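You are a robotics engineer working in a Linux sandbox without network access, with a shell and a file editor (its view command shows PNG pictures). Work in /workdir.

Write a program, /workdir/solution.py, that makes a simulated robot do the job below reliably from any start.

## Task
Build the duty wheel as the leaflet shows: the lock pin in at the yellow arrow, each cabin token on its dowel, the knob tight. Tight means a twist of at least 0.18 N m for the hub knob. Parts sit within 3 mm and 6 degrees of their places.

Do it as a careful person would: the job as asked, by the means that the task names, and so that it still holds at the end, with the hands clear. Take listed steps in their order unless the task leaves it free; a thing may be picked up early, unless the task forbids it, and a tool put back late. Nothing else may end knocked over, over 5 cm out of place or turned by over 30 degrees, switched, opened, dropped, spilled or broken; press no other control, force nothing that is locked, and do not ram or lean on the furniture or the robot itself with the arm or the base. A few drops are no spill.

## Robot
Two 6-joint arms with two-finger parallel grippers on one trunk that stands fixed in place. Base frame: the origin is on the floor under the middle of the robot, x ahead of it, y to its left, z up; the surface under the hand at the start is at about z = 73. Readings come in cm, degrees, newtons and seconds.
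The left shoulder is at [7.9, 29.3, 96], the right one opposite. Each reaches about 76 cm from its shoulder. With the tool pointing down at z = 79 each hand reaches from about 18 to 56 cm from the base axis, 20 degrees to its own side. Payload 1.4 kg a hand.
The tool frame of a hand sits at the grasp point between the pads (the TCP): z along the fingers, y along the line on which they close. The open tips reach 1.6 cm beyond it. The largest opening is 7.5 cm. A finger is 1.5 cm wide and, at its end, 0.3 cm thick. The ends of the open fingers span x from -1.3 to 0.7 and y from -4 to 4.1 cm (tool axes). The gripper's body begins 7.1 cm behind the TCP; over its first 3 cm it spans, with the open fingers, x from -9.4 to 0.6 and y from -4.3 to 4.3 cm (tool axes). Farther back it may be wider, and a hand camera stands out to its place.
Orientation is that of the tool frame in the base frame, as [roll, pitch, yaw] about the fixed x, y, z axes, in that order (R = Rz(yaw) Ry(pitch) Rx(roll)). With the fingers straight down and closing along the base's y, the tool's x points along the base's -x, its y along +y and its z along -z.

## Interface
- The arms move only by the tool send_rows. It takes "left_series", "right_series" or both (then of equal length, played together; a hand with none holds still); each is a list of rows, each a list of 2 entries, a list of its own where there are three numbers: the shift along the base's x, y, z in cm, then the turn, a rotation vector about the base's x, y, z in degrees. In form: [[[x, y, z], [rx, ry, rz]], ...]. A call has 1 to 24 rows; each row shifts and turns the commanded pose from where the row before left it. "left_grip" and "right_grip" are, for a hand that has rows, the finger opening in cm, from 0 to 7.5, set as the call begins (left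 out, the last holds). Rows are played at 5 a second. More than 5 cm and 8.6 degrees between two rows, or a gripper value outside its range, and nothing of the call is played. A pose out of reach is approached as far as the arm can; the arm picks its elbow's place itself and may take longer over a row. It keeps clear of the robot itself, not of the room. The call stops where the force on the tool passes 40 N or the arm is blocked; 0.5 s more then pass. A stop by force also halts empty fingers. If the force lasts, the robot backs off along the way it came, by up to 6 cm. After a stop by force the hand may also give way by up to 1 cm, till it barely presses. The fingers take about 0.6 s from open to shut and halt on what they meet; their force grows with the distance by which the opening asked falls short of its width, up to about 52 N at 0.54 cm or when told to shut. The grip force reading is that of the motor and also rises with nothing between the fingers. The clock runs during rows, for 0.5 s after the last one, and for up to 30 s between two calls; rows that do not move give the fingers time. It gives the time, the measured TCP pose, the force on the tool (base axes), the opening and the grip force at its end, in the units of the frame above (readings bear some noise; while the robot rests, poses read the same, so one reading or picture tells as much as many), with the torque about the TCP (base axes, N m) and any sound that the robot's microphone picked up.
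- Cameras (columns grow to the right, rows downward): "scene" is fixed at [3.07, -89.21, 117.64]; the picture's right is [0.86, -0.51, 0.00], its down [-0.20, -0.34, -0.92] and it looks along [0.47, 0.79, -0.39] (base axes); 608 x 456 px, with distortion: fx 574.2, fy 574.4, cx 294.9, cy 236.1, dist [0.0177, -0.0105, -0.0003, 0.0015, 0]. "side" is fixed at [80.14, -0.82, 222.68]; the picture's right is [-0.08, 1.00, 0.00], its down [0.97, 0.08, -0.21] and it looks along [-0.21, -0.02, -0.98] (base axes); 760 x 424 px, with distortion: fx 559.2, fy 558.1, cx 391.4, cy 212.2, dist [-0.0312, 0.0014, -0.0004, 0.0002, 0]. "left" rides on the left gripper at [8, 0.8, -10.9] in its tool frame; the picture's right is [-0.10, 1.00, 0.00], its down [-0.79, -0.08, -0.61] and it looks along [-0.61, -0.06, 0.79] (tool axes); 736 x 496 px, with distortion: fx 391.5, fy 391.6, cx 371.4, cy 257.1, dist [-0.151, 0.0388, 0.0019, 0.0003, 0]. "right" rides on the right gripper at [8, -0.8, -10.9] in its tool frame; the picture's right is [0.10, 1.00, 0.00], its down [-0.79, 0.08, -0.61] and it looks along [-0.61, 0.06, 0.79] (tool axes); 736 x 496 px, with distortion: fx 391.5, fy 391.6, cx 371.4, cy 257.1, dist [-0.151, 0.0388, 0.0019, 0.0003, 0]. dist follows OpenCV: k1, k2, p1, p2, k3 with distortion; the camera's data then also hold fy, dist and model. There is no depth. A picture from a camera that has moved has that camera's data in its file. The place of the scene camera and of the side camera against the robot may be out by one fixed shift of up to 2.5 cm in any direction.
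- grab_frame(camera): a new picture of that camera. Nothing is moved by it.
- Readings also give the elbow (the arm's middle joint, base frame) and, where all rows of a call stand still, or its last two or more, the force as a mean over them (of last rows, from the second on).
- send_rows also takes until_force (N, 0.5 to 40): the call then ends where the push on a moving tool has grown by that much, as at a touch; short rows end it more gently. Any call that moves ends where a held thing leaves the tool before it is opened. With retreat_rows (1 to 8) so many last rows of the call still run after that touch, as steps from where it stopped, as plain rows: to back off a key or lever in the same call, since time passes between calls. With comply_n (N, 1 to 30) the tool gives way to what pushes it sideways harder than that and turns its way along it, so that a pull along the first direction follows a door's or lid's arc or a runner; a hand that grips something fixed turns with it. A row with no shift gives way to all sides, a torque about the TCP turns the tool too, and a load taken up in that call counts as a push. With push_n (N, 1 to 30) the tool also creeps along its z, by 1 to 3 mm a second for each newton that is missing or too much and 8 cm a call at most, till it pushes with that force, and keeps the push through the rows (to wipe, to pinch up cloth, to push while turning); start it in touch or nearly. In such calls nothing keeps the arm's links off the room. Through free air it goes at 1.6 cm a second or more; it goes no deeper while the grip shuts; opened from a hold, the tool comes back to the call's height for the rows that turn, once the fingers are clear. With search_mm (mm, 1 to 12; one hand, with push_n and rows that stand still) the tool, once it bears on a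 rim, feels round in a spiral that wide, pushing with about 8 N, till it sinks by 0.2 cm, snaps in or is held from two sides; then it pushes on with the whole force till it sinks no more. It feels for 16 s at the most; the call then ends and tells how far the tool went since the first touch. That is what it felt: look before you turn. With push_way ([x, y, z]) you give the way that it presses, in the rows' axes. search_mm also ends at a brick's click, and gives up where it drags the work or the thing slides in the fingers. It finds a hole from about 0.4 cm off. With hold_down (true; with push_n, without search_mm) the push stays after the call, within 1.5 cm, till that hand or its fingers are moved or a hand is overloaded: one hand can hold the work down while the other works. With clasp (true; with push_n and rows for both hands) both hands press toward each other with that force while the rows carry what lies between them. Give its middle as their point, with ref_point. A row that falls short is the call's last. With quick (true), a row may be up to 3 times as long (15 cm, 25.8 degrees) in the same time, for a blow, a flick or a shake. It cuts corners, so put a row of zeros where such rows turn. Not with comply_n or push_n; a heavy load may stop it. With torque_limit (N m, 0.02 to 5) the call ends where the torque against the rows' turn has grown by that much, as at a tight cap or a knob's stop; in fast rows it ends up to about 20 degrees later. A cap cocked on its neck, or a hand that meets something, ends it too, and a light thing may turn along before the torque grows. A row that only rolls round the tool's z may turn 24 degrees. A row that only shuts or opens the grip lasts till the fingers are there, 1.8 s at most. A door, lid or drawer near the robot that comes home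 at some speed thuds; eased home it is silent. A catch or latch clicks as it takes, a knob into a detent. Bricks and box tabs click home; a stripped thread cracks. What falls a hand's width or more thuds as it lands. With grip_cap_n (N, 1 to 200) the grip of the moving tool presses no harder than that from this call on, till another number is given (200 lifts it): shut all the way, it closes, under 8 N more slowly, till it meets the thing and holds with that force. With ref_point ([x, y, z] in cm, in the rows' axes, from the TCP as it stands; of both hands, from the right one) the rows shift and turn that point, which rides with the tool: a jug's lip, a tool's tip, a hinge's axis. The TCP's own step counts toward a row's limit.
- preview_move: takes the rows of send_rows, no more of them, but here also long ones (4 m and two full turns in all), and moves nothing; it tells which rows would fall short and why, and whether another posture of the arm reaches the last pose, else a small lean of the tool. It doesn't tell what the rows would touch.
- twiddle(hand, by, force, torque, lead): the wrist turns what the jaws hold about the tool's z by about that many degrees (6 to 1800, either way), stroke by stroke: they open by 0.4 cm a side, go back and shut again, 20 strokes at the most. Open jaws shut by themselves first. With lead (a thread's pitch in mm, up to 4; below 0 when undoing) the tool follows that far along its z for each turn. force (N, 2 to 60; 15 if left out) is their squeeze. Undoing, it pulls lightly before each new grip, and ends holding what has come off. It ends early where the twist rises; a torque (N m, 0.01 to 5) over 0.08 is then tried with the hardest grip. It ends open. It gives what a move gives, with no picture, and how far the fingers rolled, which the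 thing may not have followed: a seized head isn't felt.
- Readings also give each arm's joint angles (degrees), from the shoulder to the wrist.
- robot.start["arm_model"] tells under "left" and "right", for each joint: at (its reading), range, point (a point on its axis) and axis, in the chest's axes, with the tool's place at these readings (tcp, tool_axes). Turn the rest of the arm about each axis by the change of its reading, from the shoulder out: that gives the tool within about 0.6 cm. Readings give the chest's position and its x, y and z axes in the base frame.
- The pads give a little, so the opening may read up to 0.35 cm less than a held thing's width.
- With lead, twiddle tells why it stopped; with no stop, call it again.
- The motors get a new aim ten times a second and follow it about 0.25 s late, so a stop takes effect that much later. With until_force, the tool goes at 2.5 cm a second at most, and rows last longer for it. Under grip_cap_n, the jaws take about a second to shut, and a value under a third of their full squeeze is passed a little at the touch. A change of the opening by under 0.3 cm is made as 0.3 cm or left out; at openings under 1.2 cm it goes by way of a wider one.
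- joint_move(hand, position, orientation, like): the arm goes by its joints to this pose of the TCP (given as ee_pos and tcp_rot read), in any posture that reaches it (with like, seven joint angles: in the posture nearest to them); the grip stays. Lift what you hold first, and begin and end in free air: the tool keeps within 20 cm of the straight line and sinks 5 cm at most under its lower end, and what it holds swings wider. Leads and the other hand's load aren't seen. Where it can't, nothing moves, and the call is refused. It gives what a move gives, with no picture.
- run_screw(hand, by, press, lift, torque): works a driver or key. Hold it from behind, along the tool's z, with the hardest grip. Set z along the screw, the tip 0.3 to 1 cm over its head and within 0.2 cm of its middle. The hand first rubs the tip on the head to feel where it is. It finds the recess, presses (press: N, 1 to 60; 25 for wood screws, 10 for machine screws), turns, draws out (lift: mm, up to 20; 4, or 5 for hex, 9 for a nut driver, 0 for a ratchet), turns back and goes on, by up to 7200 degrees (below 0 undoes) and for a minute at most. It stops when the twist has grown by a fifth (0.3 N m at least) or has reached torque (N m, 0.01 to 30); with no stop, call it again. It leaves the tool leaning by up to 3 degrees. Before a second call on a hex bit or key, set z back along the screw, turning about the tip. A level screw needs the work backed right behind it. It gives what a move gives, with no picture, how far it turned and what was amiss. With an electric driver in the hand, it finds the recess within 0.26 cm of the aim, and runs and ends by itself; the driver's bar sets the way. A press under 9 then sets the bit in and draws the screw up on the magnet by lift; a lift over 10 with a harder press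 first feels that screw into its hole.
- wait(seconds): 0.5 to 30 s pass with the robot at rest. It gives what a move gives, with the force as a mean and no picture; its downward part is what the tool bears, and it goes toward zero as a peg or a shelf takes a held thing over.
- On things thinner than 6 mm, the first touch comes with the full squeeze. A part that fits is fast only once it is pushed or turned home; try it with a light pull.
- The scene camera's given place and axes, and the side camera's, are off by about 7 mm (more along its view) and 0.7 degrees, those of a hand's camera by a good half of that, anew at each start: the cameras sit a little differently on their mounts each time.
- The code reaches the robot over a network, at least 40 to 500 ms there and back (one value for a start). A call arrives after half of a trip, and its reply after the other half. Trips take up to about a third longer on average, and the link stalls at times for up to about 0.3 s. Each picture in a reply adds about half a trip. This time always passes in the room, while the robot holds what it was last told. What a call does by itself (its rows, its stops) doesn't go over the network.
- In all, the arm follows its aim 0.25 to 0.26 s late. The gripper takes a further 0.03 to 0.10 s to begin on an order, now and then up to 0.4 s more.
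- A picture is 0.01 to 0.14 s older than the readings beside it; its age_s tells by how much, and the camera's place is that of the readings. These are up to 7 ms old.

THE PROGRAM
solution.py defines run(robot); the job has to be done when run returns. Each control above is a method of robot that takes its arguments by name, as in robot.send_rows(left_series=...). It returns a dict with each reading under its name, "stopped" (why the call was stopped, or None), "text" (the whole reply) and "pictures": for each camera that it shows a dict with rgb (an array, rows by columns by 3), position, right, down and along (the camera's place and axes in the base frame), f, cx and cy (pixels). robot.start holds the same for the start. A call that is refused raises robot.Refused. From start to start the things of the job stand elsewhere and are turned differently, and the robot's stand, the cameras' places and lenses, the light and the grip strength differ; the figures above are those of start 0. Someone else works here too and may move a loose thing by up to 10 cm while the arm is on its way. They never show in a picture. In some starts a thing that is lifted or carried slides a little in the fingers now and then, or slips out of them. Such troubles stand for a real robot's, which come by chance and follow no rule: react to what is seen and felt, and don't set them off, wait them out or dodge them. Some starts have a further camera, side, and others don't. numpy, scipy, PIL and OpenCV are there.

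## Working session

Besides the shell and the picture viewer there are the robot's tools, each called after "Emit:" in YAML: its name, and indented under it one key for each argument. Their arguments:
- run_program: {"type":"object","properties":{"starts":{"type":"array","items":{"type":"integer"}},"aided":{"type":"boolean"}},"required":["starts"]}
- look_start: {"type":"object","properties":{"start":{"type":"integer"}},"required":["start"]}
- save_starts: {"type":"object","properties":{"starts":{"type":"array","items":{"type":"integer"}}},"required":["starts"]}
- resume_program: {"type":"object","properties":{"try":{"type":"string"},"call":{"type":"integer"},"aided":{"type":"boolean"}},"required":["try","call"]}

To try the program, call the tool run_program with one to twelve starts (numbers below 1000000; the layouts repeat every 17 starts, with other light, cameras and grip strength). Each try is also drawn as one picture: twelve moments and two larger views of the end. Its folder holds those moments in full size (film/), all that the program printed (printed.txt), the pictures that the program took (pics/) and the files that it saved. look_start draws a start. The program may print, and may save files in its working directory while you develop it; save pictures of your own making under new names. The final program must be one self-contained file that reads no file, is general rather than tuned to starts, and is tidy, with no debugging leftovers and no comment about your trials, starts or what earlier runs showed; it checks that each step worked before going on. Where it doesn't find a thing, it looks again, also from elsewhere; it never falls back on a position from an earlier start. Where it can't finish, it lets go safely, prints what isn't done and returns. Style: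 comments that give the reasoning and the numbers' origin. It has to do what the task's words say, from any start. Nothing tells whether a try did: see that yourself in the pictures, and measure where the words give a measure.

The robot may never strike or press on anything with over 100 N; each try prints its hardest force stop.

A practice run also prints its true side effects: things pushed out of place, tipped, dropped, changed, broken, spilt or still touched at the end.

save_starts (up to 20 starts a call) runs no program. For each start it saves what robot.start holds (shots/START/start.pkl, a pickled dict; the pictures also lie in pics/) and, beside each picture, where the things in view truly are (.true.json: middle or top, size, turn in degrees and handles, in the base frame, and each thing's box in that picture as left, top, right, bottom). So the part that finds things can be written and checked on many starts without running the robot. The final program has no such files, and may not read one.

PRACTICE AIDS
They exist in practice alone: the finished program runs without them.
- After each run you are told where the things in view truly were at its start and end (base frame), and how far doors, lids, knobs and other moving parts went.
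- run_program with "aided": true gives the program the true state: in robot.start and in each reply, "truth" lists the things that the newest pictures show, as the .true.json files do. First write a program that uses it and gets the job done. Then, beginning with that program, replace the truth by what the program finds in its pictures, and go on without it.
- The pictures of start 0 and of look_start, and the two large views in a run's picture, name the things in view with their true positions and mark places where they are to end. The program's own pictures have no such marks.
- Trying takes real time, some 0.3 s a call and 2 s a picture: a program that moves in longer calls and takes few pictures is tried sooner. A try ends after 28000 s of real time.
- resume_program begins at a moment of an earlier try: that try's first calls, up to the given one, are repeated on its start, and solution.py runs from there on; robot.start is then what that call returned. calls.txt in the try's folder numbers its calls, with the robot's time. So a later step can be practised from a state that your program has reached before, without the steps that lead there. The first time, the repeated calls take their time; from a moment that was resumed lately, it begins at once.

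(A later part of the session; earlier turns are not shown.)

```bash
cd /workdir; cat src/10_base.py src/20_view.py
```

```text
"""Build the duty wheel: spacer, disc, lock pin, six tokens, collar, knob."""
import collections
import copy
import functools
import itertools
from dataclasses import dataclass, replace

import cv2
import numpy as np
from scipy.optimize import least_squares
from scipy.spatial.transform import Rotation

TABLE = 73.0
UP = np.array([0.0, 0.0, 1.0])


class Trouble(Exception):
    """A step went wrong in a way that a new look and a new attempt may mend."""


# ---------------------------------------------------------------- rotations

def turn(vector):
    """Matrix of a rotation vector in degrees."""
    return cv2.Rodrigues(np.radians(np.asarray(vector, float)))[0]


def turn_of(matrix):
    """Rotation vector of a matrix, in degrees."""
    return Rotation.from_matrix(matrix).as_rotvec(degrees=True)


def rot_x(a):
    return turn([a, 0, 0])


def rot_y(a):
    return turn([0, a, 0])


def rot_z(a):
    return turn([0, 0, a])


def wrap(angle):
    return (angle + 180) % 360 - 180


def norm(vector):
    return float(np.linalg.norm(vector))


def heading(vector):
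    return float(np.degrees(np.arctan2(vector[1], vector[0])))


def angle_between(a, b):
    return float(np.degrees(np.arctan2(norm(np.cross(a, b)), np.dot(a, b))))


def turn_onto(a, b):
    """Smallest rotation that takes the unit vector a to the unit vector b."""
    axis = np.cross(a, b)
    return turn(axis / (norm(axis) + 1e-12) * angle_between(a, b))


# --------------------------------------------------------------- kinematics
# Lengths and ranges are those of robot.start["arm_model"].  The six angles are
# counted alike for both arms: base, shoulder, elbow, wrist pitch, wrist swing, roll.

SHOULDER = {"left": np.array([6.0, 30.0, 96.0]), "right": np.array([6.0, -30.0, 96.0])}
UPPER_ARM, FOREARM, WRIST, TOOL = 26.4, np.array([24.5, 0, 6.0]), 7.4, np.array([4.4, 0, 16.63])
DOWN = np.diag([-1.0, 1.0, -1.0])
# A few degrees inside the stops, and the elbow 13 degrees short of straight, so that
# there is room for the command to lead the joint by its friction.
Q_LOW = np.array([-100.0, -80.0, 27.0, -83.0, -80.0, -113.0])
Q_HIGH = np.array([100.0, 110.0, 168.0, 83.0, 80.0, 113.0])


def bearing(side, place):
    return heading(np.asarray(place)[:2] - SHOULDER[side][:2])


def tool_axes(yaw, pitch, roll=0.0):
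    """Fingers down, their tips tilted by pitch toward the heading yaw."""
    return rot_z(yaw) @ rot_y(-pitch) @ rot_x(roll) @ DOWN


def forward(side, q):
    slope = q[1] + q[2] - 90
    hand = rot_y(slope + q[3] - 90)
    wrist = rot_y(q[1])[:, 2] * UPPER_ARM + rot_y(slope) @ FOREARM - hand[:, 2] * WRIST + [2, 0, 0]
    base = rot_z(q[0])
    axes = base @ hand @ rot_x(q[4]) @ rot_z(q[5]) @ DOWN
    return SHOULDER[side] + base @ wrist + axes @ TOOL, axes


def inverse(side, place, axes):
    """Joint angles for a tool pose, or None where the arm is too short."""
    wrist = place - axes @ TOOL - SHOULDER[side]
    base = heading(wrist)
    m = rot_z(-base) @ axes @ DOWN
    hand = np.degrees(np.arctan2(m[0, 2], m[2, 2]))
    swing = np.degrees(np.arcsin(np.clip(-m[1, 2], -1, 1)))
    roll = np.degrees(np.arctan2(m[1, 0], m[1, 1]))
    x, _, z = rot_z(-base) @ wrist + rot_y(hand)[:, 2] * WRIST - [2, 0, 0]
    fore = norm(FOREARM)
    c = (x * x + z * z - UPPER_ARM ** 2 - fore ** 2) / (2 * UPPER_ARM * fore)
    if abs(c) > 1:
        return None
    bend = np.arccos(c)
    shoulder = np.degrees(np.arctan2(x, z) - np.arctan2(fore * np.sin(bend), UPPER_ARM + fore * c))
    elbow = np.degrees(bend + np.arctan2(FOREARM[2], FOREARM[0]))
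    return np.array([base, shoulder, elbow, hand - shoulder - elbow + 180, swing, roll])


def jacobian(side, q, point=(0, 0, 0)):
    """Shift (cm) of a point of the tool and the tool's turn (degrees) for a degree of each joint."""
    place, axes = forward(side, q)
    columns = []
    for step in np.eye(6) * 0.01:
        place2, axes2 = forward(side, q + step)
        spin = axes2 @ axes.T
        columns.append(np.r_[place2 - place + (axes2 - axes) @ point,
                             np.degrees([spin[2, 1], spin[0, 2], spin[1, 0]])] / 0.01)
    return np.array(columns).T


# ----------------------------------------------------------------- pictures

# The table in cells of half a centimetre; rows run along y, columns along x.
CELL = 0.5
GRID = np.stack(np.meshgrid(np.arange(10, 100, CELL), np.arange(-75, 75, CELL), [0.0]), -1)[:, :, 0]


class View:
    """A picture with the pose of its camera; the colours are balanced on the table's."""

    def __init__(self, picture, place, axes, gain=1.0, hidden=None):
        self.place, self.axes = place, axes
        self.focal = np.array([picture["f"], picture.get("fy", picture["f"])])
        self.middle = np.array([picture["cx"], picture["cy"]])
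        self.dist = np.array(picture.get("dist", [0] * 5), float)
        # The slight blur takes out most of the grain and leaves edges where they are.
        self.rgb = cv2.GaussianBlur(np.float32(picture["rgb"] * gain), (0, 0), 0.7)
        self.hidden = np.zeros(self.rgb.shape[:2], np.float32) if hidden is None else hidden
        self.masks = {}

    def within(self, frame):
        """The same view, with the camera's pose given in another frame."""
        other = copy.copy(self)
        other.place, other.axes = frame.local(self.place), frame.axes.T @ self.axes
        return other

    def project(self, points):
        c = (np.asarray(points, float) - self.place) @ self.axes
        depth = np.maximum(c[..., 2], 1e-3)
        x, y = np.clip(c[..., 0] / depth, -3, 3), np.clip(c[..., 1] / depth, -3, 3)
        r = np.minimum(x * x + y * y, 3)
        k1, k2, p1, p2 = self.dist[:4]
        g = 1 + k1 * r + k2 * r * r
        return np.stack([x * g + 2 * p1 * x * y + p2 * (r + 2 * x * x),
                         y * g + 2 * p2 * x * y + p1 * (r + 2 * y * y)], -1) * self.focal + self.middle

    def on_level(self, pixel, z):
        """Where a pixel's ray meets the level z; None if it does not."""
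        lens = np.array([[self.focal[0], 0, self.middle[0]], [0, self.focal[1], self.middle[1]], [0, 0, 1]])
        flat = cv2.undistortPointsIter(np.array([[pixel]], float), lens, self.dist, None, None, (3, 30, 1e-8))
        ray = self.axes @ np.r_[flat.ravel(), 1]
        return self.place + ray * (z - self.place[2]) / ray[2] if ray[2] < -0.05 else None

    def sees(self, points):
        pixels = self.project(points)
        height, width = self.hidden.shape
        inside = ((pixels > 4) & (pixels < [width - 5, height - 5])).all(-1)
        ahead = (np.asarray(points) - self.place) @ self.axes[:, 2] > 3
        return inside & ahead & (sample(self.hidden, pixels) < 0.5)

    def mask(self, colour):
        if colour not in self.masks:
            self.masks[colour] = np.float32(COLOURS[colour](*self.channels()))
        return self.masks[colour]

    def contrast(self, colour):
        if (colour,) not in self.masks:
            self.masks[(colour,)] = sum(share * channel for share, channel in zip(CONTRAST[colour], self.channels()))
        return self.masks[(colour,)]

    def channels(self):
        """Red over green, blue over green and brightness, as logarithms."""
        if "channels" not in self.masks:
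            r, g, b = cv2.split(np.log(self.rgb + 10))
            self.masks["channels"] = (r - g, b - g, (r + g + b) / 3)
        return self.masks["channels"]

    def lightness(self, channel=0):
        """Logarithm of one channel: its steps are the same in light and in shade."""
        if channel not in self.masks:
            self.masks[channel] = np.log(self.rgb[..., channel] + 20)
        return self.masks[channel]

    def plan(self, image, z):
        """The image as seen from straight above on the level z, and which cells are in view."""
        cells = GRID + z * UP
        return sample(image, self.project(cells)), self.sees(cells)


# The table is scaled to this colour.  The classes are drawn round the clusters that the
# materials then form in View.channels, with room for shade and glare.
TABLE_RGB = np.array([125.0, 100.0, 65.0])
COLOURS = {
    "red": lambda r, b, y: (r > 0.45) & (r + b > 0.27) & (b < 0.05),
    "orange": lambda r, b, y: (b < -0.75) & (r > np.minimum(0.45 - 0.14 * b, 0.66)) & (r < 1) & (y > 3.5),
    "yellow": lambda r, b, y: (b < -0.8) & (r < 0.38) & (r > 0),
    "green": lambda r, b, y: (r < -0.08) & (b < -0.42),
    "blue": lambda r, b, y: (b > 0.15) & (r < 0.1),
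    "purple": lambda r, b, y: (b > 0.12) & (r > 0.22),
    "brass": lambda r, b, y: (b < -0.72) & (r > 0.25) & (r < 0.7),
    "black": lambda r, b, y: (r > -0.04) & (r < 0.42) & (b < 0.1) & ((b > -0.4) | (y < 3.6))
                             & (y < 4.12 + 1.5 * np.maximum(b + 0.28, 0)),
    "board": lambda r, b, y: (r < -0.05) & (b > -0.4) & (b < 0) & (y < 4.8),
    "cream": lambda r, b, y: (r > -0.1) & (r < 0.26) & (b > -0.34) & (b < -0.14) & (y > 4.5),
    "paper": lambda r, b, y: (np.abs(r) < 0.2) & (b > -0.22) & (y > 4.75),
    "table": lambda r, b, y: (r > 0.08) & (r < 0.36) & (b < -0.32) & (b > -0.6) & (y > 4.1),
}
# Mixtures of the same channels that are higher on a part than on table, board or disc, shaded or not.
CONTRAST = {"red": (1, 0.3, 0), "orange": (0.5, -0.7, 0), "yellow": (0, -1, 0), "green": (-0.8, -0.5, 0),
            "blue": (-0.4, 0.9, 0), "purple": (0.4, 0.9, 0), "brass": (0, -0.8, -0.5), "black": (0.5, 0.3, -1)}
# Parts put on earlier that such a mixture does not tell from the part in hand.
LOOKALIKES = {"red": ["pin"], "orange": ["yellow"], "collar": ["yellow", "orange"], "knob": ["red", "purple", "pin"]}


def sample(image, pixels):
    flat = np.float32(pixels).reshape(-1, 2)
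    padded = np.resize(flat, (len(flat) // 1024 + 1, 1024, 2))  # remap wants a map of modest sides
    values = cv2.remap(image, padded, None, cv2.INTER_LINEAR, borderMode=cv2.BORDER_REPLICATE)
    return values.reshape((-1,) + image.shape[2:])[:len(flat)].reshape(pixels.shape[:-1] + image.shape[2:])


def find_edges(view, marks, pixels, normals, reach):
    """How far along each normal the key image falls by more than floor, to a fraction of a pixel."""
    t = np.arange(-reach - 1, reach + 1.01, 0.5)
    profile = sample(marks.key, pixels[:, None] + normals[:, None] * t[:, None])
    fall, t, floor = profile[:, :-4] - profile[:, 4:], t[2:-2], marks.floor
    # A near edge that is clear enough beats a stronger one farther off.
    best = (np.minimum(fall, 4 * floor + 0.2 * fall) * np.exp(-0.5 * (t / reach) ** 2)).argmax(1)
    offset, found = t[best], fall[np.arange(len(best)), best] > floor
    s = np.arange(-2.5, 2.51, 0.5)
    between = s[1:] - 0.25
    for _ in range(2):  # the middle of the colour change, which no threshold biases
        colours = sample(view.rgb, pixels[:, None] + normals[:, None] * (offset[:, None] + s)[..., None])
        change = (np.diff(colours, axis=1) * (colours[:, 8] - colours[:, 2])[:, None]).sum(-1)
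        weight = np.maximum(change, 0) ** 2 * np.exp(-0.5 * (between / 1.8) ** 2) + 1e-9
        offset = offset + weight @ between / weight.sum(1)
    return offset, found & (np.abs(offset) < reach + 1)


@dataclass
class Marks:
    """Points on a thing's edges, in its own frame, and the image in which those edges show.

    Seen from the camera, the key image is higher by floor or more on the left of the tangents.
    """

    points: np.ndarray
    tangents: np.ndarray
    key: np.ndarray
    floor: float
    weight: float = 1.0

    def moved(self, pose):
        return replace(self, points=pose.at(self.points), tangents=self.tangents @ pose.axes.T)

    def without(self, view, pose, hidden):
        shown = sample(hidden, view.project(pose.at(self.points))) < 0.5
        return replace(self, points=self.points[shown], tangents=self.tangents[shown])


class Pose:
    """Where a thing stands; after a fit also which share of its edges were found, and how well."""

    def __init__(self, place, axes=np.eye(3)):
        self.place, self.axes = np.array(place, float), axes
        self.share, self.count, self.spread = 0.0, 0, np.full(6, np.inf)

    def at(self, points):
        return np.asarray(points, float) @ self.axes.T + self.place

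    def local(self, points):
        return (np.asarray(points, float) - self.place) @ self.axes

    def __mul__(self, other):
        return Pose(self.at(other.place), self.axes @ other.axes)

    def inverse(self):
        return Pose(-self.place @ self.axes, self.axes.T)

    @property
    def yaw(self):
        return heading(self.axes[:, 0])

    @property
    def lean(self):
        return angle_between(self.axes[:, 2], UP)


def match_edges(view, pose, marks, reach, covered):
    """For each visible mark: its point, the edge found for it, the normal there and a weight."""
    rows = []
    for m in marks:
        world = pose.at(m.points)
        shown = view.sees(world)
        if covered is not None:
            shown &= sample(covered, view.project(world)) < 0.5
        if not shown.any():
            continue
        pixels = view.project(world[shown])
        along = view.project(world[shown] + 0.01 * m.tangents[shown] @ pose.axes.T) - pixels
        normals = along[:, ::-1] * [-1, 1] / (np.linalg.norm(along, axis=1, keepdims=True) + 1e-12)
        offset, found = find_edges(view, m, pixels, normals, reach)
        rows.append(np.c_[m.points[shown], pixels + normals * offset[:, None], normals, found * m.weight])
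    return np.vstack(rows) if rows else np.zeros((0, 8))


def fit(view, guess, marks_for, leeway, reaches, covered=None):
    """Move a model until its marks lie on the picture's edges.

    leeway is how far the guess may be out: three shifts in cm, three turns in degrees.
    Edges are sought within each of the reaches (pixels) in turn.
    """
    pose = Pose(guess.place, guess.axes)
    prior = 1 / np.array(leeway, float) ** 2
    for reach in reaches:
        rows = match_edges(view, pose, marks_for(pose), reach, covered)
        if len(rows) < 6:
            return Pose(guess.place, guess.axes)
        points, targets, normals, weights = rows[:, :3], rows[:, 3:5], rows[:, 5:7], rows[:, 7]
        for _ in range(4):
            world = pose.at(points)
            pixels = view.project(world)
            miss = ((targets - pixels) * normals).sum(1)
            slope = np.stack([((view.project(world + e) - pixels) * normals).sum(1) * 1000
                              for e in np.eye(3) / 1000], 1)
            slope = np.c_[slope, np.radians(np.cross(world - pose.place, slope))]
            # Edges more than half the reach off are most likely another thing's.
            w = weights / (1 + (2 * miss / reach) ** 2) ** 2 / (reach / 4) ** 2
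            stiffness = slope.T @ (slope * w[:, None]) + np.diag(prior)
            back = np.r_[guess.place - pose.place, turn_of(guess.axes @ pose.axes.T)]
            step = np.linalg.solve(stiffness, slope.T @ (w * miss) + prior * back)
            pose.place, pose.axes = pose.place + step[:3], turn(step[3:]) @ pose.axes
    good = (weights > 0) & (np.abs(miss) < 1.5)
    pose.count, pose.share = int(good.sum()), float(good.mean())
    pose.spread = np.sqrt(np.diag(np.linalg.inv(stiffness)))
    pose.rows, pose.miss = rows, miss
    return pose


def line(a, b, count):
    a, b = np.array(a, float), np.array(b, float)
    return a + np.outer((np.arange(count) + 0.5) / count, b - a), np.tile((b - a) / norm(b - a), (count, 1))


def circle(radius, z, count, middle=(0, 0)):
    a = np.arange(count) * 2 * np.pi / count
    return (np.c_[middle[0] + radius * np.cos(a), middle[1] + radius * np.sin(a), np.full(count, z)],
            np.c_[-np.sin(a), np.cos(a), np.zeros(count)])


def joined(pieces):
    return np.vstack([p[0] for p in pieces]), np.vstack([p[1] for p in pieces])


def lathe(profile, middle=(0, 0), count=72):
    """Points on a round thing with this profile of (radius, height)."""
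    return np.vstack([circle(radius, z, count, middle)[0] for radius, z in profile])


def outline(view, pose, profile, middle=(0, 0), spacing=4.0):
    """Points and tangents, some pixels apart, on the outline of a convex round thing."""
    points = lathe(profile, middle)
    c = (pose.at(points) - view.place) @ view.axes
    flat = c[:, :2] / np.maximum(c[:, 2:], 0.5) * view.focal
    hull = cv2.convexHull(np.float32(flat), clockwise=True, returnPoints=False).ravel()
    hull = np.r_[hull, hull[0]]
    run = np.r_[0, np.cumsum(np.linalg.norm(np.diff(flat[hull], axis=0), axis=1))]
    at = np.linspace(0, run[-1], int(np.clip(run[-1] / spacing, 16, 160)), endpoint=False)
    piece = np.searchsorted(run, at, side="right") - 1
    start, way = points[hull[piece]], points[hull[piece + 1]] - points[hull[piece]]
    part = (at - run[piece]) / (run[piece + 1] - run[piece])
    return start + way * part[:, None], way / np.linalg.norm(way, axis=1, keepdims=True)


def paint(view, canvas, points):
    """Fill the convex shape of these points into a mask."""
    if ((points - view.place) @ view.axes[:, 2]).max() > 1:
        cv2.fillConvexPoly(canvas, cv2.convexHull(np.int32(view.project(points).round())), 1)
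    return canvas


def grown(mask, pixels):
    return cv2.dilate(mask, cv2.getStructuringElement(cv2.MORPH_ELLIPSE, (2 * pixels + 1,) * 2))
```

```bash
cd /workdir; cat src/30_things.py src/40_hand.py
```

```text
# ------------------------------------------------------------------- things
# All sizes (cm) are measured from hand-camera pictures.  Round parts are given as
# profiles of (radius, height above their foot).

TOKENS = ["blue", "yellow", "red", "green", "purple", "orange"]  # leaflet: clockwise from the arrow
PROFILE = {name: [(2.08, 0), (2.08, 1.47), (2.05, 1.5)] for name in TOKENS}
PROFILE.update(spacer=[(2.5, 0), (2.5, 0.9)], collar=[(1.38, 0), (1.38, 0.8)],
               knob=[(1.7, 0), (1.7, 1.7), (1.2, 2.2)], pin=[(0.9, 2.6), (0.9, 5.2), (0.6, 5.5)],
               disc=[(10, 0), (10, 0.8)])
HEIGHT = {**{name: profile[-1][1] for name, profile in PROFILE.items()}, "disc": 2.4}
COLOUR = {**{name: name for name in TOKENS},
          "spacer": "black", "knob": "black", "collar": "brass", "pin": "red", "disc": "cream"}
HUB = [(1.6, 0.8), (1.6, 2.4)]
DOWEL = [(0.4, 0.8), (0.4, 1.58), (0.3, 1.68)]
SHANK = [(0.45, 0), (0.45, 2.6)]
BORE = 0.54
BOARD_TOP = TABLE + 1.4  # the board is 1.2 thick and stands on pads
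# The board's frame has its origin on its top face and y toward the arrow; in the
# disc's frame y points to the red hole, so the two agree once the disc is locked.
STUD = [(0.5, 0), (0.5, 5.05)]
LOCK = np.array([0, 8.6, 0.0])


def dowel_of(token):
    return rot_z(-30 - 60 * TOKENS.index(token)) @ [0, 6.6, 0]


def board_marks(view, pose, rim_only=False):
    """The board's outline, its five ticks, its arrow and its six holes."""
    eye, key = pose.local(view.place), view.lightness(0)
    marks = []
    for quarter in map(rot_z, range(0, 360, 90)):
        # On a side that faces the camera the outline is the foot, which shadows blur.
        near = (eye @ quarter)[1] > 15
        marks.append(Marks(*line(quarter @ [-14.5, 15, -1.2 * near], quarter @ [14.5, 15, -1.2 * near], 40),
                           key, 0.1, 0.3 if near else 1.0))
    if rim_only:
        return marks
    printed = []
    for sixth in map(rot_z, range(60, 360, 60)):
        printed += [line(sixth @ [0.1, 10.4, 0], sixth @ [0.1, 14.45, 0], 11),
                    line(sixth @ [-0.1, 14.45, 0], sixth @ [-0.1, 10.4, 0], 11),
                    line(sixth @ [0.03, 14.6, 0], sixth @ [-0.03, 14.6, 0], 3),
                    line(sixth @ [-0.03, 10.26, 0], sixth @ [0.03, 10.26, 0], 3)]
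    arrow = np.array([[0, 10.42, 0], [1.8, 14.38, 0], [-1.8, 14.38, 0]])
    for a, b in zip(arrow, np.roll(arrow, -1, 0)):
        printed.append(line(0.9 * a + 0.1 * b, 0.1 * a + 0.9 * b, 12))
    holes = [circle(0.6, 0, 10, (rot_z(a) @ LOCK)[:2]) for a in range(0, 360, 60)]
    return marks + [Marks(*joined(printed), key, 0.1), Marks(*joined(holes), -key, 0.1, 0.3)]


def rim_marks(view):
    """The edge of the disc's cream face."""
    return [Marks(*circle(10, 0.8, 150), view.lightness(2), 0.12)]


def mounted_rim_marks(view, pose):
    """The disc's outline on the board.  Its side may be lit like its face, but is never green."""
    points, tangents = circle(10, 0.8, 150)
    near = points[:, :2] @ pose.local(view.place)[:2] > 100
    return [Marks(points[~near], tangents[~near], view.lightness(2), 0.12),
            Marks(points[near] * [1, 1, 0], tangents[near], view.channels()[0], 0.08)]


def face_marks(view, pose):
    """The red ring and the dowels, which are warmer in colour than the face."""
    warmth = view.lightness(0) - view.lightness(2)
    dowels = joined([outline(view, pose, DOWEL, dowel_of(name)[:2]) for name in TOKENS])
    return [Marks(*circle(1.04, 0.8, 24, LOCK[:2]), warmth, 0.2), Marks(*dowels, warmth, 0.08)]


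def hub_marks(view, pose):
    return [Marks(*outline(view, pose, HUB), view.lightness(0) - view.lightness(2), 0.08)]


def disc_marks(view, pose):
    bore = Marks(*circle(BORE, 2.4, 16), -view.lightness(0), 0.2)
    return rim_marks(view) + face_marks(view, pose) + hub_marks(view, pose) + [bore]


def part_marks(view, pose, name):
    """The outline of a small part, found where its colour ends."""
    points, tangents = outline(view, pose, PROFILE[name], spacing=2.5)
    shown = points[:, 2] < 5.45  # seen aslant, the pin's flat top mirrors what lies behind it
    return [Marks(points[shown], tangents[shown], view.contrast(COLOUR[name]), 0.13)]


def find_board(view):
    """Rough pose of the board, up to quarter turns, as the best fitting dark green square."""
    green, seen = view.plan(view.mask("board"), BOARD_TOP)
    evidence = np.float32((2 * green - 1) * seen)
    steps = np.arange(-24, 24.1, CELL)
    cells = np.stack(np.meshgrid(steps, steps, [0.0]), -1)[:, :, 0]
    best = (0, None)
    for yaw in range(0, 90, 3):
        extent = np.abs(cells @ rot_z(yaw)).max(-1)
        # The middle counts for nothing, because the disc may lie there.
        template = (extent < 15) * (np.linalg.norm(cells, axis=-1) > 10.5) - 1.0 * (extent > 15) * (extent < 17)
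        _, score, _, (column, row) = cv2.minMaxLoc(cv2.filter2D(evidence, -1, np.float32(template),
                                                                borderType=cv2.BORDER_CONSTANT))
        if score > best[0]:
            best = (score, Pose(GRID[row, column] + BOARD_TOP * UP, rot_z(yaw)))
    return best[1] if best[0] * CELL ** 2 > 150 else None  # a whole board scores about 700 cm^2


def fit_board(view, guess, covered=None):
    """Exact pose of the board from a guess that is good to some 2 cm and 5 degrees."""
    rough = fit(view, guess, lambda pose: board_marks(view, pose, True), [2, 2, 1.5, 3, 3, 4], (30, 18, 10), covered)
    return fit(view, rough, lambda pose: board_marks(view, pose), [2, 2, 1.5, 3, 3, 4], (10, 7, 4, 2.5, 2), covered)


def search_board(view, covered=None):
    """Exact pose of the board with no guess; the arrow and ticks tell the four quarter turns apart."""
    rough = find_board(view)
    if rough is None:
        return None
    fits = [fit_board(view, Pose(rough.place, rot_z(a) @ rough.axes), covered) for a in range(0, 360, 90)]
    best = max(fits, key=lambda pose: pose.count + 200 * arrow_share(view, pose))
    return best if best.share > 0.6 else None


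def arrow_share(view, pose):
    inside = pose.at([[x, y, 0] for x in (-0.4, 0, 0.4) for y in (12.2, 13, 13.8)])
    return float((sample(view.mask("yellow"), view.project(inside)) * view.sees(inside)).mean())


def silhouette(view, pose, profile, middle=(0, 0)):
    return paint(view, np.zeros_like(view.hidden), pose.at(lathe(profile, middle, 24)))


def likeness(view, pose, name):
    """From 0 to 1: how well the part's colour fills its outline and stops there."""
    inside = silhouette(view, pose, PROFILE[name])
    band = grown(inside, 5) - grown(inside, 2)
    free, colour = 1 - view.hidden, view.mask(COLOUR[name])
    whole = view.sees(pose.at(lathe(PROFILE[name], count=24))).mean()
    if whole < 0.5 or not (band * free).any():
        return 0.0
    filled = (colour * inside * free).sum() / max((inside * free).sum(), 1)
    spilt = (colour * band * free).sum() / (band * free).sum()
    return float(min(filled / 0.6, 1) * (1 - 0.6 * spilt) * pose.share * min(whole / 0.8, 1))  # lettering takes up to 40 %


def fit_part(view, guess, name, leeway=1.0, reaches=(8, 5, 3, 2), covered=None):
    """A part that stands upright on a level which the arm knows to 2 mm."""
    pose = fit(view, guess, lambda pose: part_marks(view, pose, name), [leeway, leeway, 0.2, 0.3, 0.3, 1], reaches, covered)
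    pose.score = likeness(view, pose, name)
    return pose


def spot_parts(view, name, level=TABLE):
    """All patches that could be this part standing on that level, best first."""
    mask = np.uint8(view.mask(COLOUR[name]) * (1 - view.hidden))
    mask = cv2.morphologyEx(cv2.morphologyEx(mask, cv2.MORPH_OPEN, np.ones((2, 2))), cv2.MORPH_CLOSE, np.ones((5, 5)))
    _, _, stats, middles = cv2.connectedComponentsWithStats(mask)
    height = (PROFILE[name][0][1] + PROFILE[name][-1][1]) / 2
    found = []
    for area, middle in zip(stats[1:, cv2.CC_STAT_AREA], middles[1:]):
        place = view.on_level(middle, level + height) if area > 40 else None
        if place is not None and on_table(place):
            guess = Pose(place - height * UP)
            if 0.3 < area / max(silhouette(view, guess, PROFILE[name]).sum(), 1) < 2.2:
                found.append(fit_part(view, guess, name))
    return sorted(found, key=lambda pose: -pose.score)


def on_table(place):
    """Within the stretch that the arms can work on."""
    return 14 < place[0] < 88 and abs(place[1]) < 66


def fit_disc(view, guess, leeway=(2, 2, 0.3, 0.5, 0.5, 5), covered=None):
    rough = fit(view, guess, lambda _: rim_marks(view), leeway, (25, 12, 6), covered)
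    return fit(view, rough, lambda pose: disc_marks(view, pose), leeway, (8, 5, 3, 2), covered)


def spot_disc(view, level=TABLE):
    """The disc as a cream circle, turned to where its rim shows the red ring."""
    cream, seen = view.plan(view.mask("cream"), level + 0.8)
    steps = np.arange(-13, 13.1, CELL)
    radius = np.hypot(*np.meshgrid(steps, steps))
    template = np.float32(1.0 * (radius < 10) - 1.0 * (radius > 10) * (radius < 13))
    match = cv2.filter2D(np.float32((2 * cream - 1) * seen), -1, template, borderType=cv2.BORDER_CONSTANT)
    _, score, _, (column, row) = cv2.minMaxLoc(match)
    if score * CELL ** 2 < 230:  # a whole disc scores about 500 cm^2
        return None
    rough = fit(view, Pose(GRID[row, column] + level * UP), lambda _: rim_marks(view),
                [2, 2, 0.3, 0.5, 0.5, 1], (20, 10, 5, 3))
    ring = circle(0.82, 0.8, 16, LOCK[:2])[0]
    yaws = np.arange(0, 360, 1.5)
    redness = [sample(view.mask("red"), view.project(rough.at(ring @ rot_z(a).T))).mean() for a in yaws]
    if max(redness) < 0.3:
        return None
    pose = fit_disc(view, Pose(rough.place, rough.axes @ rot_z(yaws[np.argmax(redness)])))
    pose.score = pose.share
    return pose


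# --------------------------------------------------------------------- hand

# A finger's outline as the hand camera sees it, in tool axes with y from the pad's face.
FINGER = np.array([[0.49, 1.81, -3.59], [0.48, 0.76, -1.04], [0.46, 0.28, 1.7],
                   [0.46, 0.02, 1.76], [-0.9, -0.03, 1.45], [-4.06, 0.13, -2.15]])
TIP = np.array([0.0, 0.0, 1.6])
OPEN = 7.5
# How far (degrees) the command has to lead each joint to move it up or down its range.
# These are first values; each hand goes on to learn its own.
FRICTION = {1: np.array([0.35, 1.3, 0.95, 1.3, 1.0, 0.85]), -1: np.array([0.35, 2.0, 1.05, 1.3, 1.0, 0.85])}
RUN_UP = np.array([0.6, 0.9, 0.9, 0.9, 0.9, 0.9])  # degrees that take up a joint's backlash, with a margin


def lens_mount(side):
    """Place and axes of a hand camera in its tool frame, as drawn."""
    s = 1 if side == "left" else -1
    u, _, vt = np.linalg.svd([[-0.0977 * s, -0.787, -0.6091], [0.9952, -0.0772 * s, -0.06 * s], [0, -0.6121, 0.7908]])
    return np.array([8, 0.8 * s, -10.9]), u @ vt


def finger_marks(view, opening):
    pieces = []
    for s in (1, -1):
        corners = (FINGER + [0, opening / 2, 0]) * [1, s, 1]
        for k, count in ((0, 8), (1, 8), (3, 5), (4, 8)):
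            a, b = corners[k:k + 2][::s]
            pieces.append(line(0.88 * a + 0.12 * b, 0.12 * a + 0.88 * b, count))
    return [Marks(*joined(pieces), -view.lightness(0), 0.12)]


class Hand:
    """One arm: its true pose from readings and calibration, and moves that allow for its friction."""

    def __init__(self, robot, side):
        self.robot, self.side = robot, side
        self.offsets = np.zeros(6)  # true joint angles less the read ones
        self.lens_place, self.lens_axes = lens_mount(side)
        self.gain = None
        self.lead = {way: values.copy() for way, values in FRICTION.items()}
        self.ways, self.goal = np.ones(6), None
        self.note(robot.start)
        self.command, self.astray = forward(side, self.read), False

    def note(self, reply):
        """Take in a reply's readings.  The pose is given in finer steps than the angles, so both are used."""
        a, s = reply[self.side + "_joint angles"], 1 if self.side == "right" else -1
        q = np.array([s * a[0], a[1], a[3], a[4], s * (90 - a[5]), -s * a[6]], float)
        place, axes = forward(self.side, q)
        given = Rotation.from_euler("xyz", reply[self.side + "_tcp_rot"], degrees=True).as_matrix()
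        miss = np.r_[reply[self.side + "_ee_pos"] - place, turn_of(given @ axes.T), np.zeros(6)]
        weight = np.r_[[4.0] * 3, [1.0] * 9]
        slope = np.vstack([jacobian(self.side, q), np.eye(6)])
        self.read = q + np.linalg.lstsq(slope * weight[:, None], miss * weight, rcond=None)[0]
        self.opening = reply[self.side + "_grip_width"]
        self.reply = reply

    @property
    def q(self):
        return self.read + self.offsets

    @property
    def pose(self):
        return Pose(*forward(self.side, self.q))

    def joints_for(self, point, place, axes):
        """True joint angles that bring a point of the tool to a place; None if out of range."""
        q = inverse(self.side, place - axes @ point, axes)
        return q if q is not None and (q > Q_LOW).all() and (q < Q_HIGH).all() else None

    # ---- seeing

    def look(self):
        return self.view_of(self.robot.grab_frame(camera=self.side)["pictures"][self.side], self.q)

    def view_of(self, picture, q):
        tool = Pose(*forward(self.side, q))
        view = View(picture, tool.at(self.lens_place), tool.axes @ self.lens_axes)
        hidden = np.zeros_like(view.hidden)
        corners = np.vstack([FINGER[::-1], [[0.4, 2.6, -4.8], [0.4, 2.7, -6.5], [0.4, -0.1, -6.5], [-8, 0, -6.5]]])
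        for s in (1, -1):
            finger = tool.at((corners + [0, self.opening / 2, 0]) * [1, s, 1])
            for convex in ([1, 2, 3, 4], [0, 1, 4, 5, 8], [0, 5, 6, 7, 8, 9]):
                paint(view, hidden, finger[convex])
        hidden[int(view.project(tool.at([0.4, 0, -5.6]))[1]):] = 1  # the gripper's body
        view.hidden = grown(hidden, 4)
        if self.gain is None:
            self.gain = table_gain(view)
        view.rgb *= self.gain
        view.picture, view.read, view.tool, view.gain = picture, q - self.offsets, tool, self.gain
        return view

    def find_lens(self, pictures):
        """The camera sits some millimetres off its drawn place; the open fingers show by how much."""
        drawn, shifts = lens_mount(self.side), []
        for picture in pictures:
            view = View(picture, *drawn)
            pose = fit(view, Pose([0, 0, 0]), lambda _: finger_marks(view, OPEN),
                       [0.5] * 3 + [1e-3] * 3, (25, 14, 8, 4, 3))
            shifts.append((pose.share, pose.place))
        shifts.sort(key=lambda entry: -entry[0])
        self.lens_place = drawn[0] - np.median([shift for _, shift in shifts[:max(3, len(shifts) // 2)]], axis=0)

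    # ---- moving

    def send(self, commands, opening=None, **options):
        """Play true joint angles as rows, one a row, with more in between where a row would be too long."""
        rows = []
        for q in commands:
            place, axes = forward(self.side, q - self.offsets)
            count = int(max(norm(place - self.command[0]) / 4.9, norm(turn_of(axes @ self.command[1].T)) / 8.4)) + 1
            for left in range(count, 0, -1):
                # Rows are rounded here, so that the command kept here stays that of the robot.
                shift = np.round((place - self.command[0]) / left, 2)
                spin = np.round(turn_of(axes @ self.command[1].T) / left, 1)
                rows.append([shift.tolist(), spin.tolist()])
                self.command = self.command[0] + shift, turn(spin) @ self.command[1]
        if opening is not None:
            options[self.side + "_grip"] = float(np.clip(opening, 0, OPEN))
        for first in range(0, len(rows), 24):
            self.note(self.robot.send_rows(**{self.side + "_series": rows[first:first + 24]}, **options))
            if self.reply["stopped"] or "out of reach" in self.reply["text"]:
                self.command, self.astray = forward(self.side, self.read), True
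                raise Trouble(f"the {self.side} arm was stopped: {self.reply['stopped'] or 'out of reach'}")

    @property
    def rest(self):
        """The command in the middle of each joint's dead band, where nothing drives it."""
        return self.q + (FRICTION[1] - FRICTION[-1]) / 2

    def leads(self, ways):
        return np.where(ways > 0, self.lead[1], -self.lead[-1])

    def follow(self, path, opening=None, **options):
        """Follow true joint angles, each joint led by as much as its friction holds it back."""
        path = np.array(path)
        ways = np.zeros_like(path)
        for joint in range(6):
            # A joint is only driven while it has 0.15 degrees or more to go in one direction.
            steps = np.diff(np.r_[self.q[joint], path[:, joint]])
            row = 0
            for way, run in itertools.groupby(np.sign(steps)):
                count = len(list(run))
                ways[row:row + count, joint] = way * (abs(steps[row:row + count].sum()) > 0.15)
                row += count
        slack = self.rest - self.q
        leads = np.where(ways != 0, self.leads(ways), slack)
        self.send([self.rest + 0.8 * (leads[0] - slack), *(path + leads), path[-1] + leads[-1]], opening, **options)

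    def glide(self, q, opening=None):
        """Go straight through joint space, slowing at both ends."""
        self.follow(joint_path(self.side, self.q, q), opening)

    def reach(self, point, place, axes):
        """Joints for a pose near one that was planned; where the arm falls short, the hand is pitched to make up for it."""
        forward_pitch = rot_z(bearing(self.side, place)) @ [0, -1, 0]
        for more in np.arange(0, 12, 0.25):
            pitched = turn(more * forward_pitch) @ axes
            q = inverse(self.side, place - pitched @ point, pitched)
            if q is not None and q[2] > Q_LOW[2] - 5:
                return q
        raise Trouble("a place is out of reach")

    def slide(self, point, place, axes=None, step=1.5, spin_step=7.5, **options):
        """Take a point of the tool along a straight line, by step (cm) and spin_step (degrees) a row at most."""
        start = self.pose
        spin = np.zeros(3) if axes is None else turn_of(axes @ start.axes.T)
        way = place - start.at(point)
        self.follow([self.reach(point, start.at(point) + way * part, turn(spin * part) @ start.axes)
                     for part in eased(max(norm(way) / step, norm(spin) / spin_step))], **options)

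    def twist(self, point, place, axes, by, shift=0.0, step=7.5):
        """From this pose, turn about the vertical through a point of the tool, shifting evenly on the way."""
        self.follow([self.reach(point, place + shift * part, rot_z(by * part) @ axes)
                     for part in eased(abs(by) / step)])

    def lower(self, point, place, axes, rise, sink=0.0):
        """Bring a point of the tool down to a place from so high above it, and on by sink.

        Friction leaves a joint anywhere in a band of 1 to 3 degrees, but the same run-up
        leaves the fingertips at the same spot to half a millimetre.  So every joint gets one.
        """
        end = self.reach(point, place, axes)
        # A nearly straight elbow only lands true if it is still opening, so that arm comes in aslant.
        slant = UP - rot_z(end[0]) @ [0.35, 0, 0] * (end[2] < 46)

        def joints(height):
            return self.reach(point, place + height * (slant if height > 0 else UP), axes)

        # Joints that the way down hardly turns keep their direction from the last time.
        # They are set back, and catch up in its first 1.2 cm.
        last = end - joints(1.5)
        ways = self.ways = np.where(np.abs(last) > 0.15, np.sign(last), self.ways)
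        setback = -ways * np.maximum(RUN_UP - ways * last, 0)
        top = joints(rise) + setback
        there, ahead = self.leads(top - self.q), self.leads(ways)
        rows = [q + there for q in joint_path(self.side, self.q, top)]
        rows += [top + there + share * (ahead - there) for share in (0, 0.4, 0.7, 0.9)]
        rows += [joints(rise - way) + setback * max(1 - way / 1.2, 0) + ahead
                 for way in (rise + sink) * eased((rise + sink) / 0.7)]
        self.send(rows + rows[-1:])
        self.goal = end, point, place

    def learn(self):
        """Add what each joint fell short in the last lower(), if that ended in free air, to its lead."""
        end, point, place = self.goal
        # Half of a small miss is chance; a large one comes from the new posture or load.
        share = np.interp(norm(place - self.pose.at(point)), [0.1, 0.3], [0.55, 0.9])
        for way in (1, -1):
            lead = self.lead[way] + (self.ways == way) * way * share * (end - self.q)
            self.lead[way] = np.clip(lead, FRICTION[way] - 1.3, FRICTION[way] + 1.3)

    def rehearse(self, point, place, axes):
        """Come down as if to this place, but stop 0.7 cm over it and learn from that."""
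        self.lower(point, place + 0.7 * UP, axes, 1.8)
        self.learn()

    def grip(self, opening, rows=4, **options):
        """Open or shut the fingers with the arm at rest."""
        self.send([self.rest] * rows, opening, **options)

    def shut(self, width, force):
        """Close the fingers with so many newtons; True if they then bear on something of this width."""
        self.grip(0, 4, grip_cap_n=force)
        for _ in range(3):  # now and then they start late
            if self.opening > width + 0.05:
                self.grip(None, 2)
        trace("grip", self.opening, self.reply[self.side + "_grasp_force"])
        return -0.45 < self.opening - width < 0.2  # the pads give up to 0.35 cm

    def regain(self):
        """After a stop the robot's command is only roughly known; a move to a given pose sets it anew."""
        place, axes = forward(self.side, self.rest - self.offsets)
        angles = Rotation.from_matrix(axes).as_euler("xyz", degrees=True).round(1)
        self.note(self.robot.joint_move(hand=self.side, position=place.round(2).tolist(), orientation=angles.tolist(),
                                        like=list(self.reply[self.side + "_joint angles"])))
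        self.command = place.round(2), Rotation.from_euler("xyz", angles, degrees=True).as_matrix()
        self.lead = {way: values.copy() for way, values in FRICTION.items()}
        self.astray = False


def eased(rows):
    """Shares of a way, row by row: as fast as if it took so many rows, but gentle at both ends."""
    count = int(np.ceil(rows)) + 2
    speed = np.minimum(np.minimum(np.arange(count) + 1, np.arange(count)[::-1] + 0.5) / 2, 1)
    return np.cumsum(speed) / speed.sum()


def joint_path(side, a, b):
    stops = [forward(side, a + (b - a) * part) for part in np.linspace(0, 1, 6)]
    rows = max(max(norm(q[0] - p[0]) / 4, norm(turn_of(q[1] @ p[1].T)) / 7.5) for p, q in zip(stops, stops[1:])) * 5
    return [a + (b - a) * part for part in eased(rows)]


def table_gain(view):
    """Factors that bring the table, the commonest tan colour in front of the robot, to TABLE_RGB."""
    colours, seen = view.plan(view.rgb, TABLE)
    colours = colours[seen & (np.abs(GRID[..., 1]) < 50) & (GRID[..., 0] > 20) & (GRID[..., 0] < 75)]
    r, g, b = colours.T
    tan = colours[(r > 1.05 * g) & (r < 1.5 * g) & (r > 1.3 * b)]
    return np.float32(TABLE_RGB / np.median(tan, axis=0)) if len(tan) else np.ones(3, np.float32)
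```

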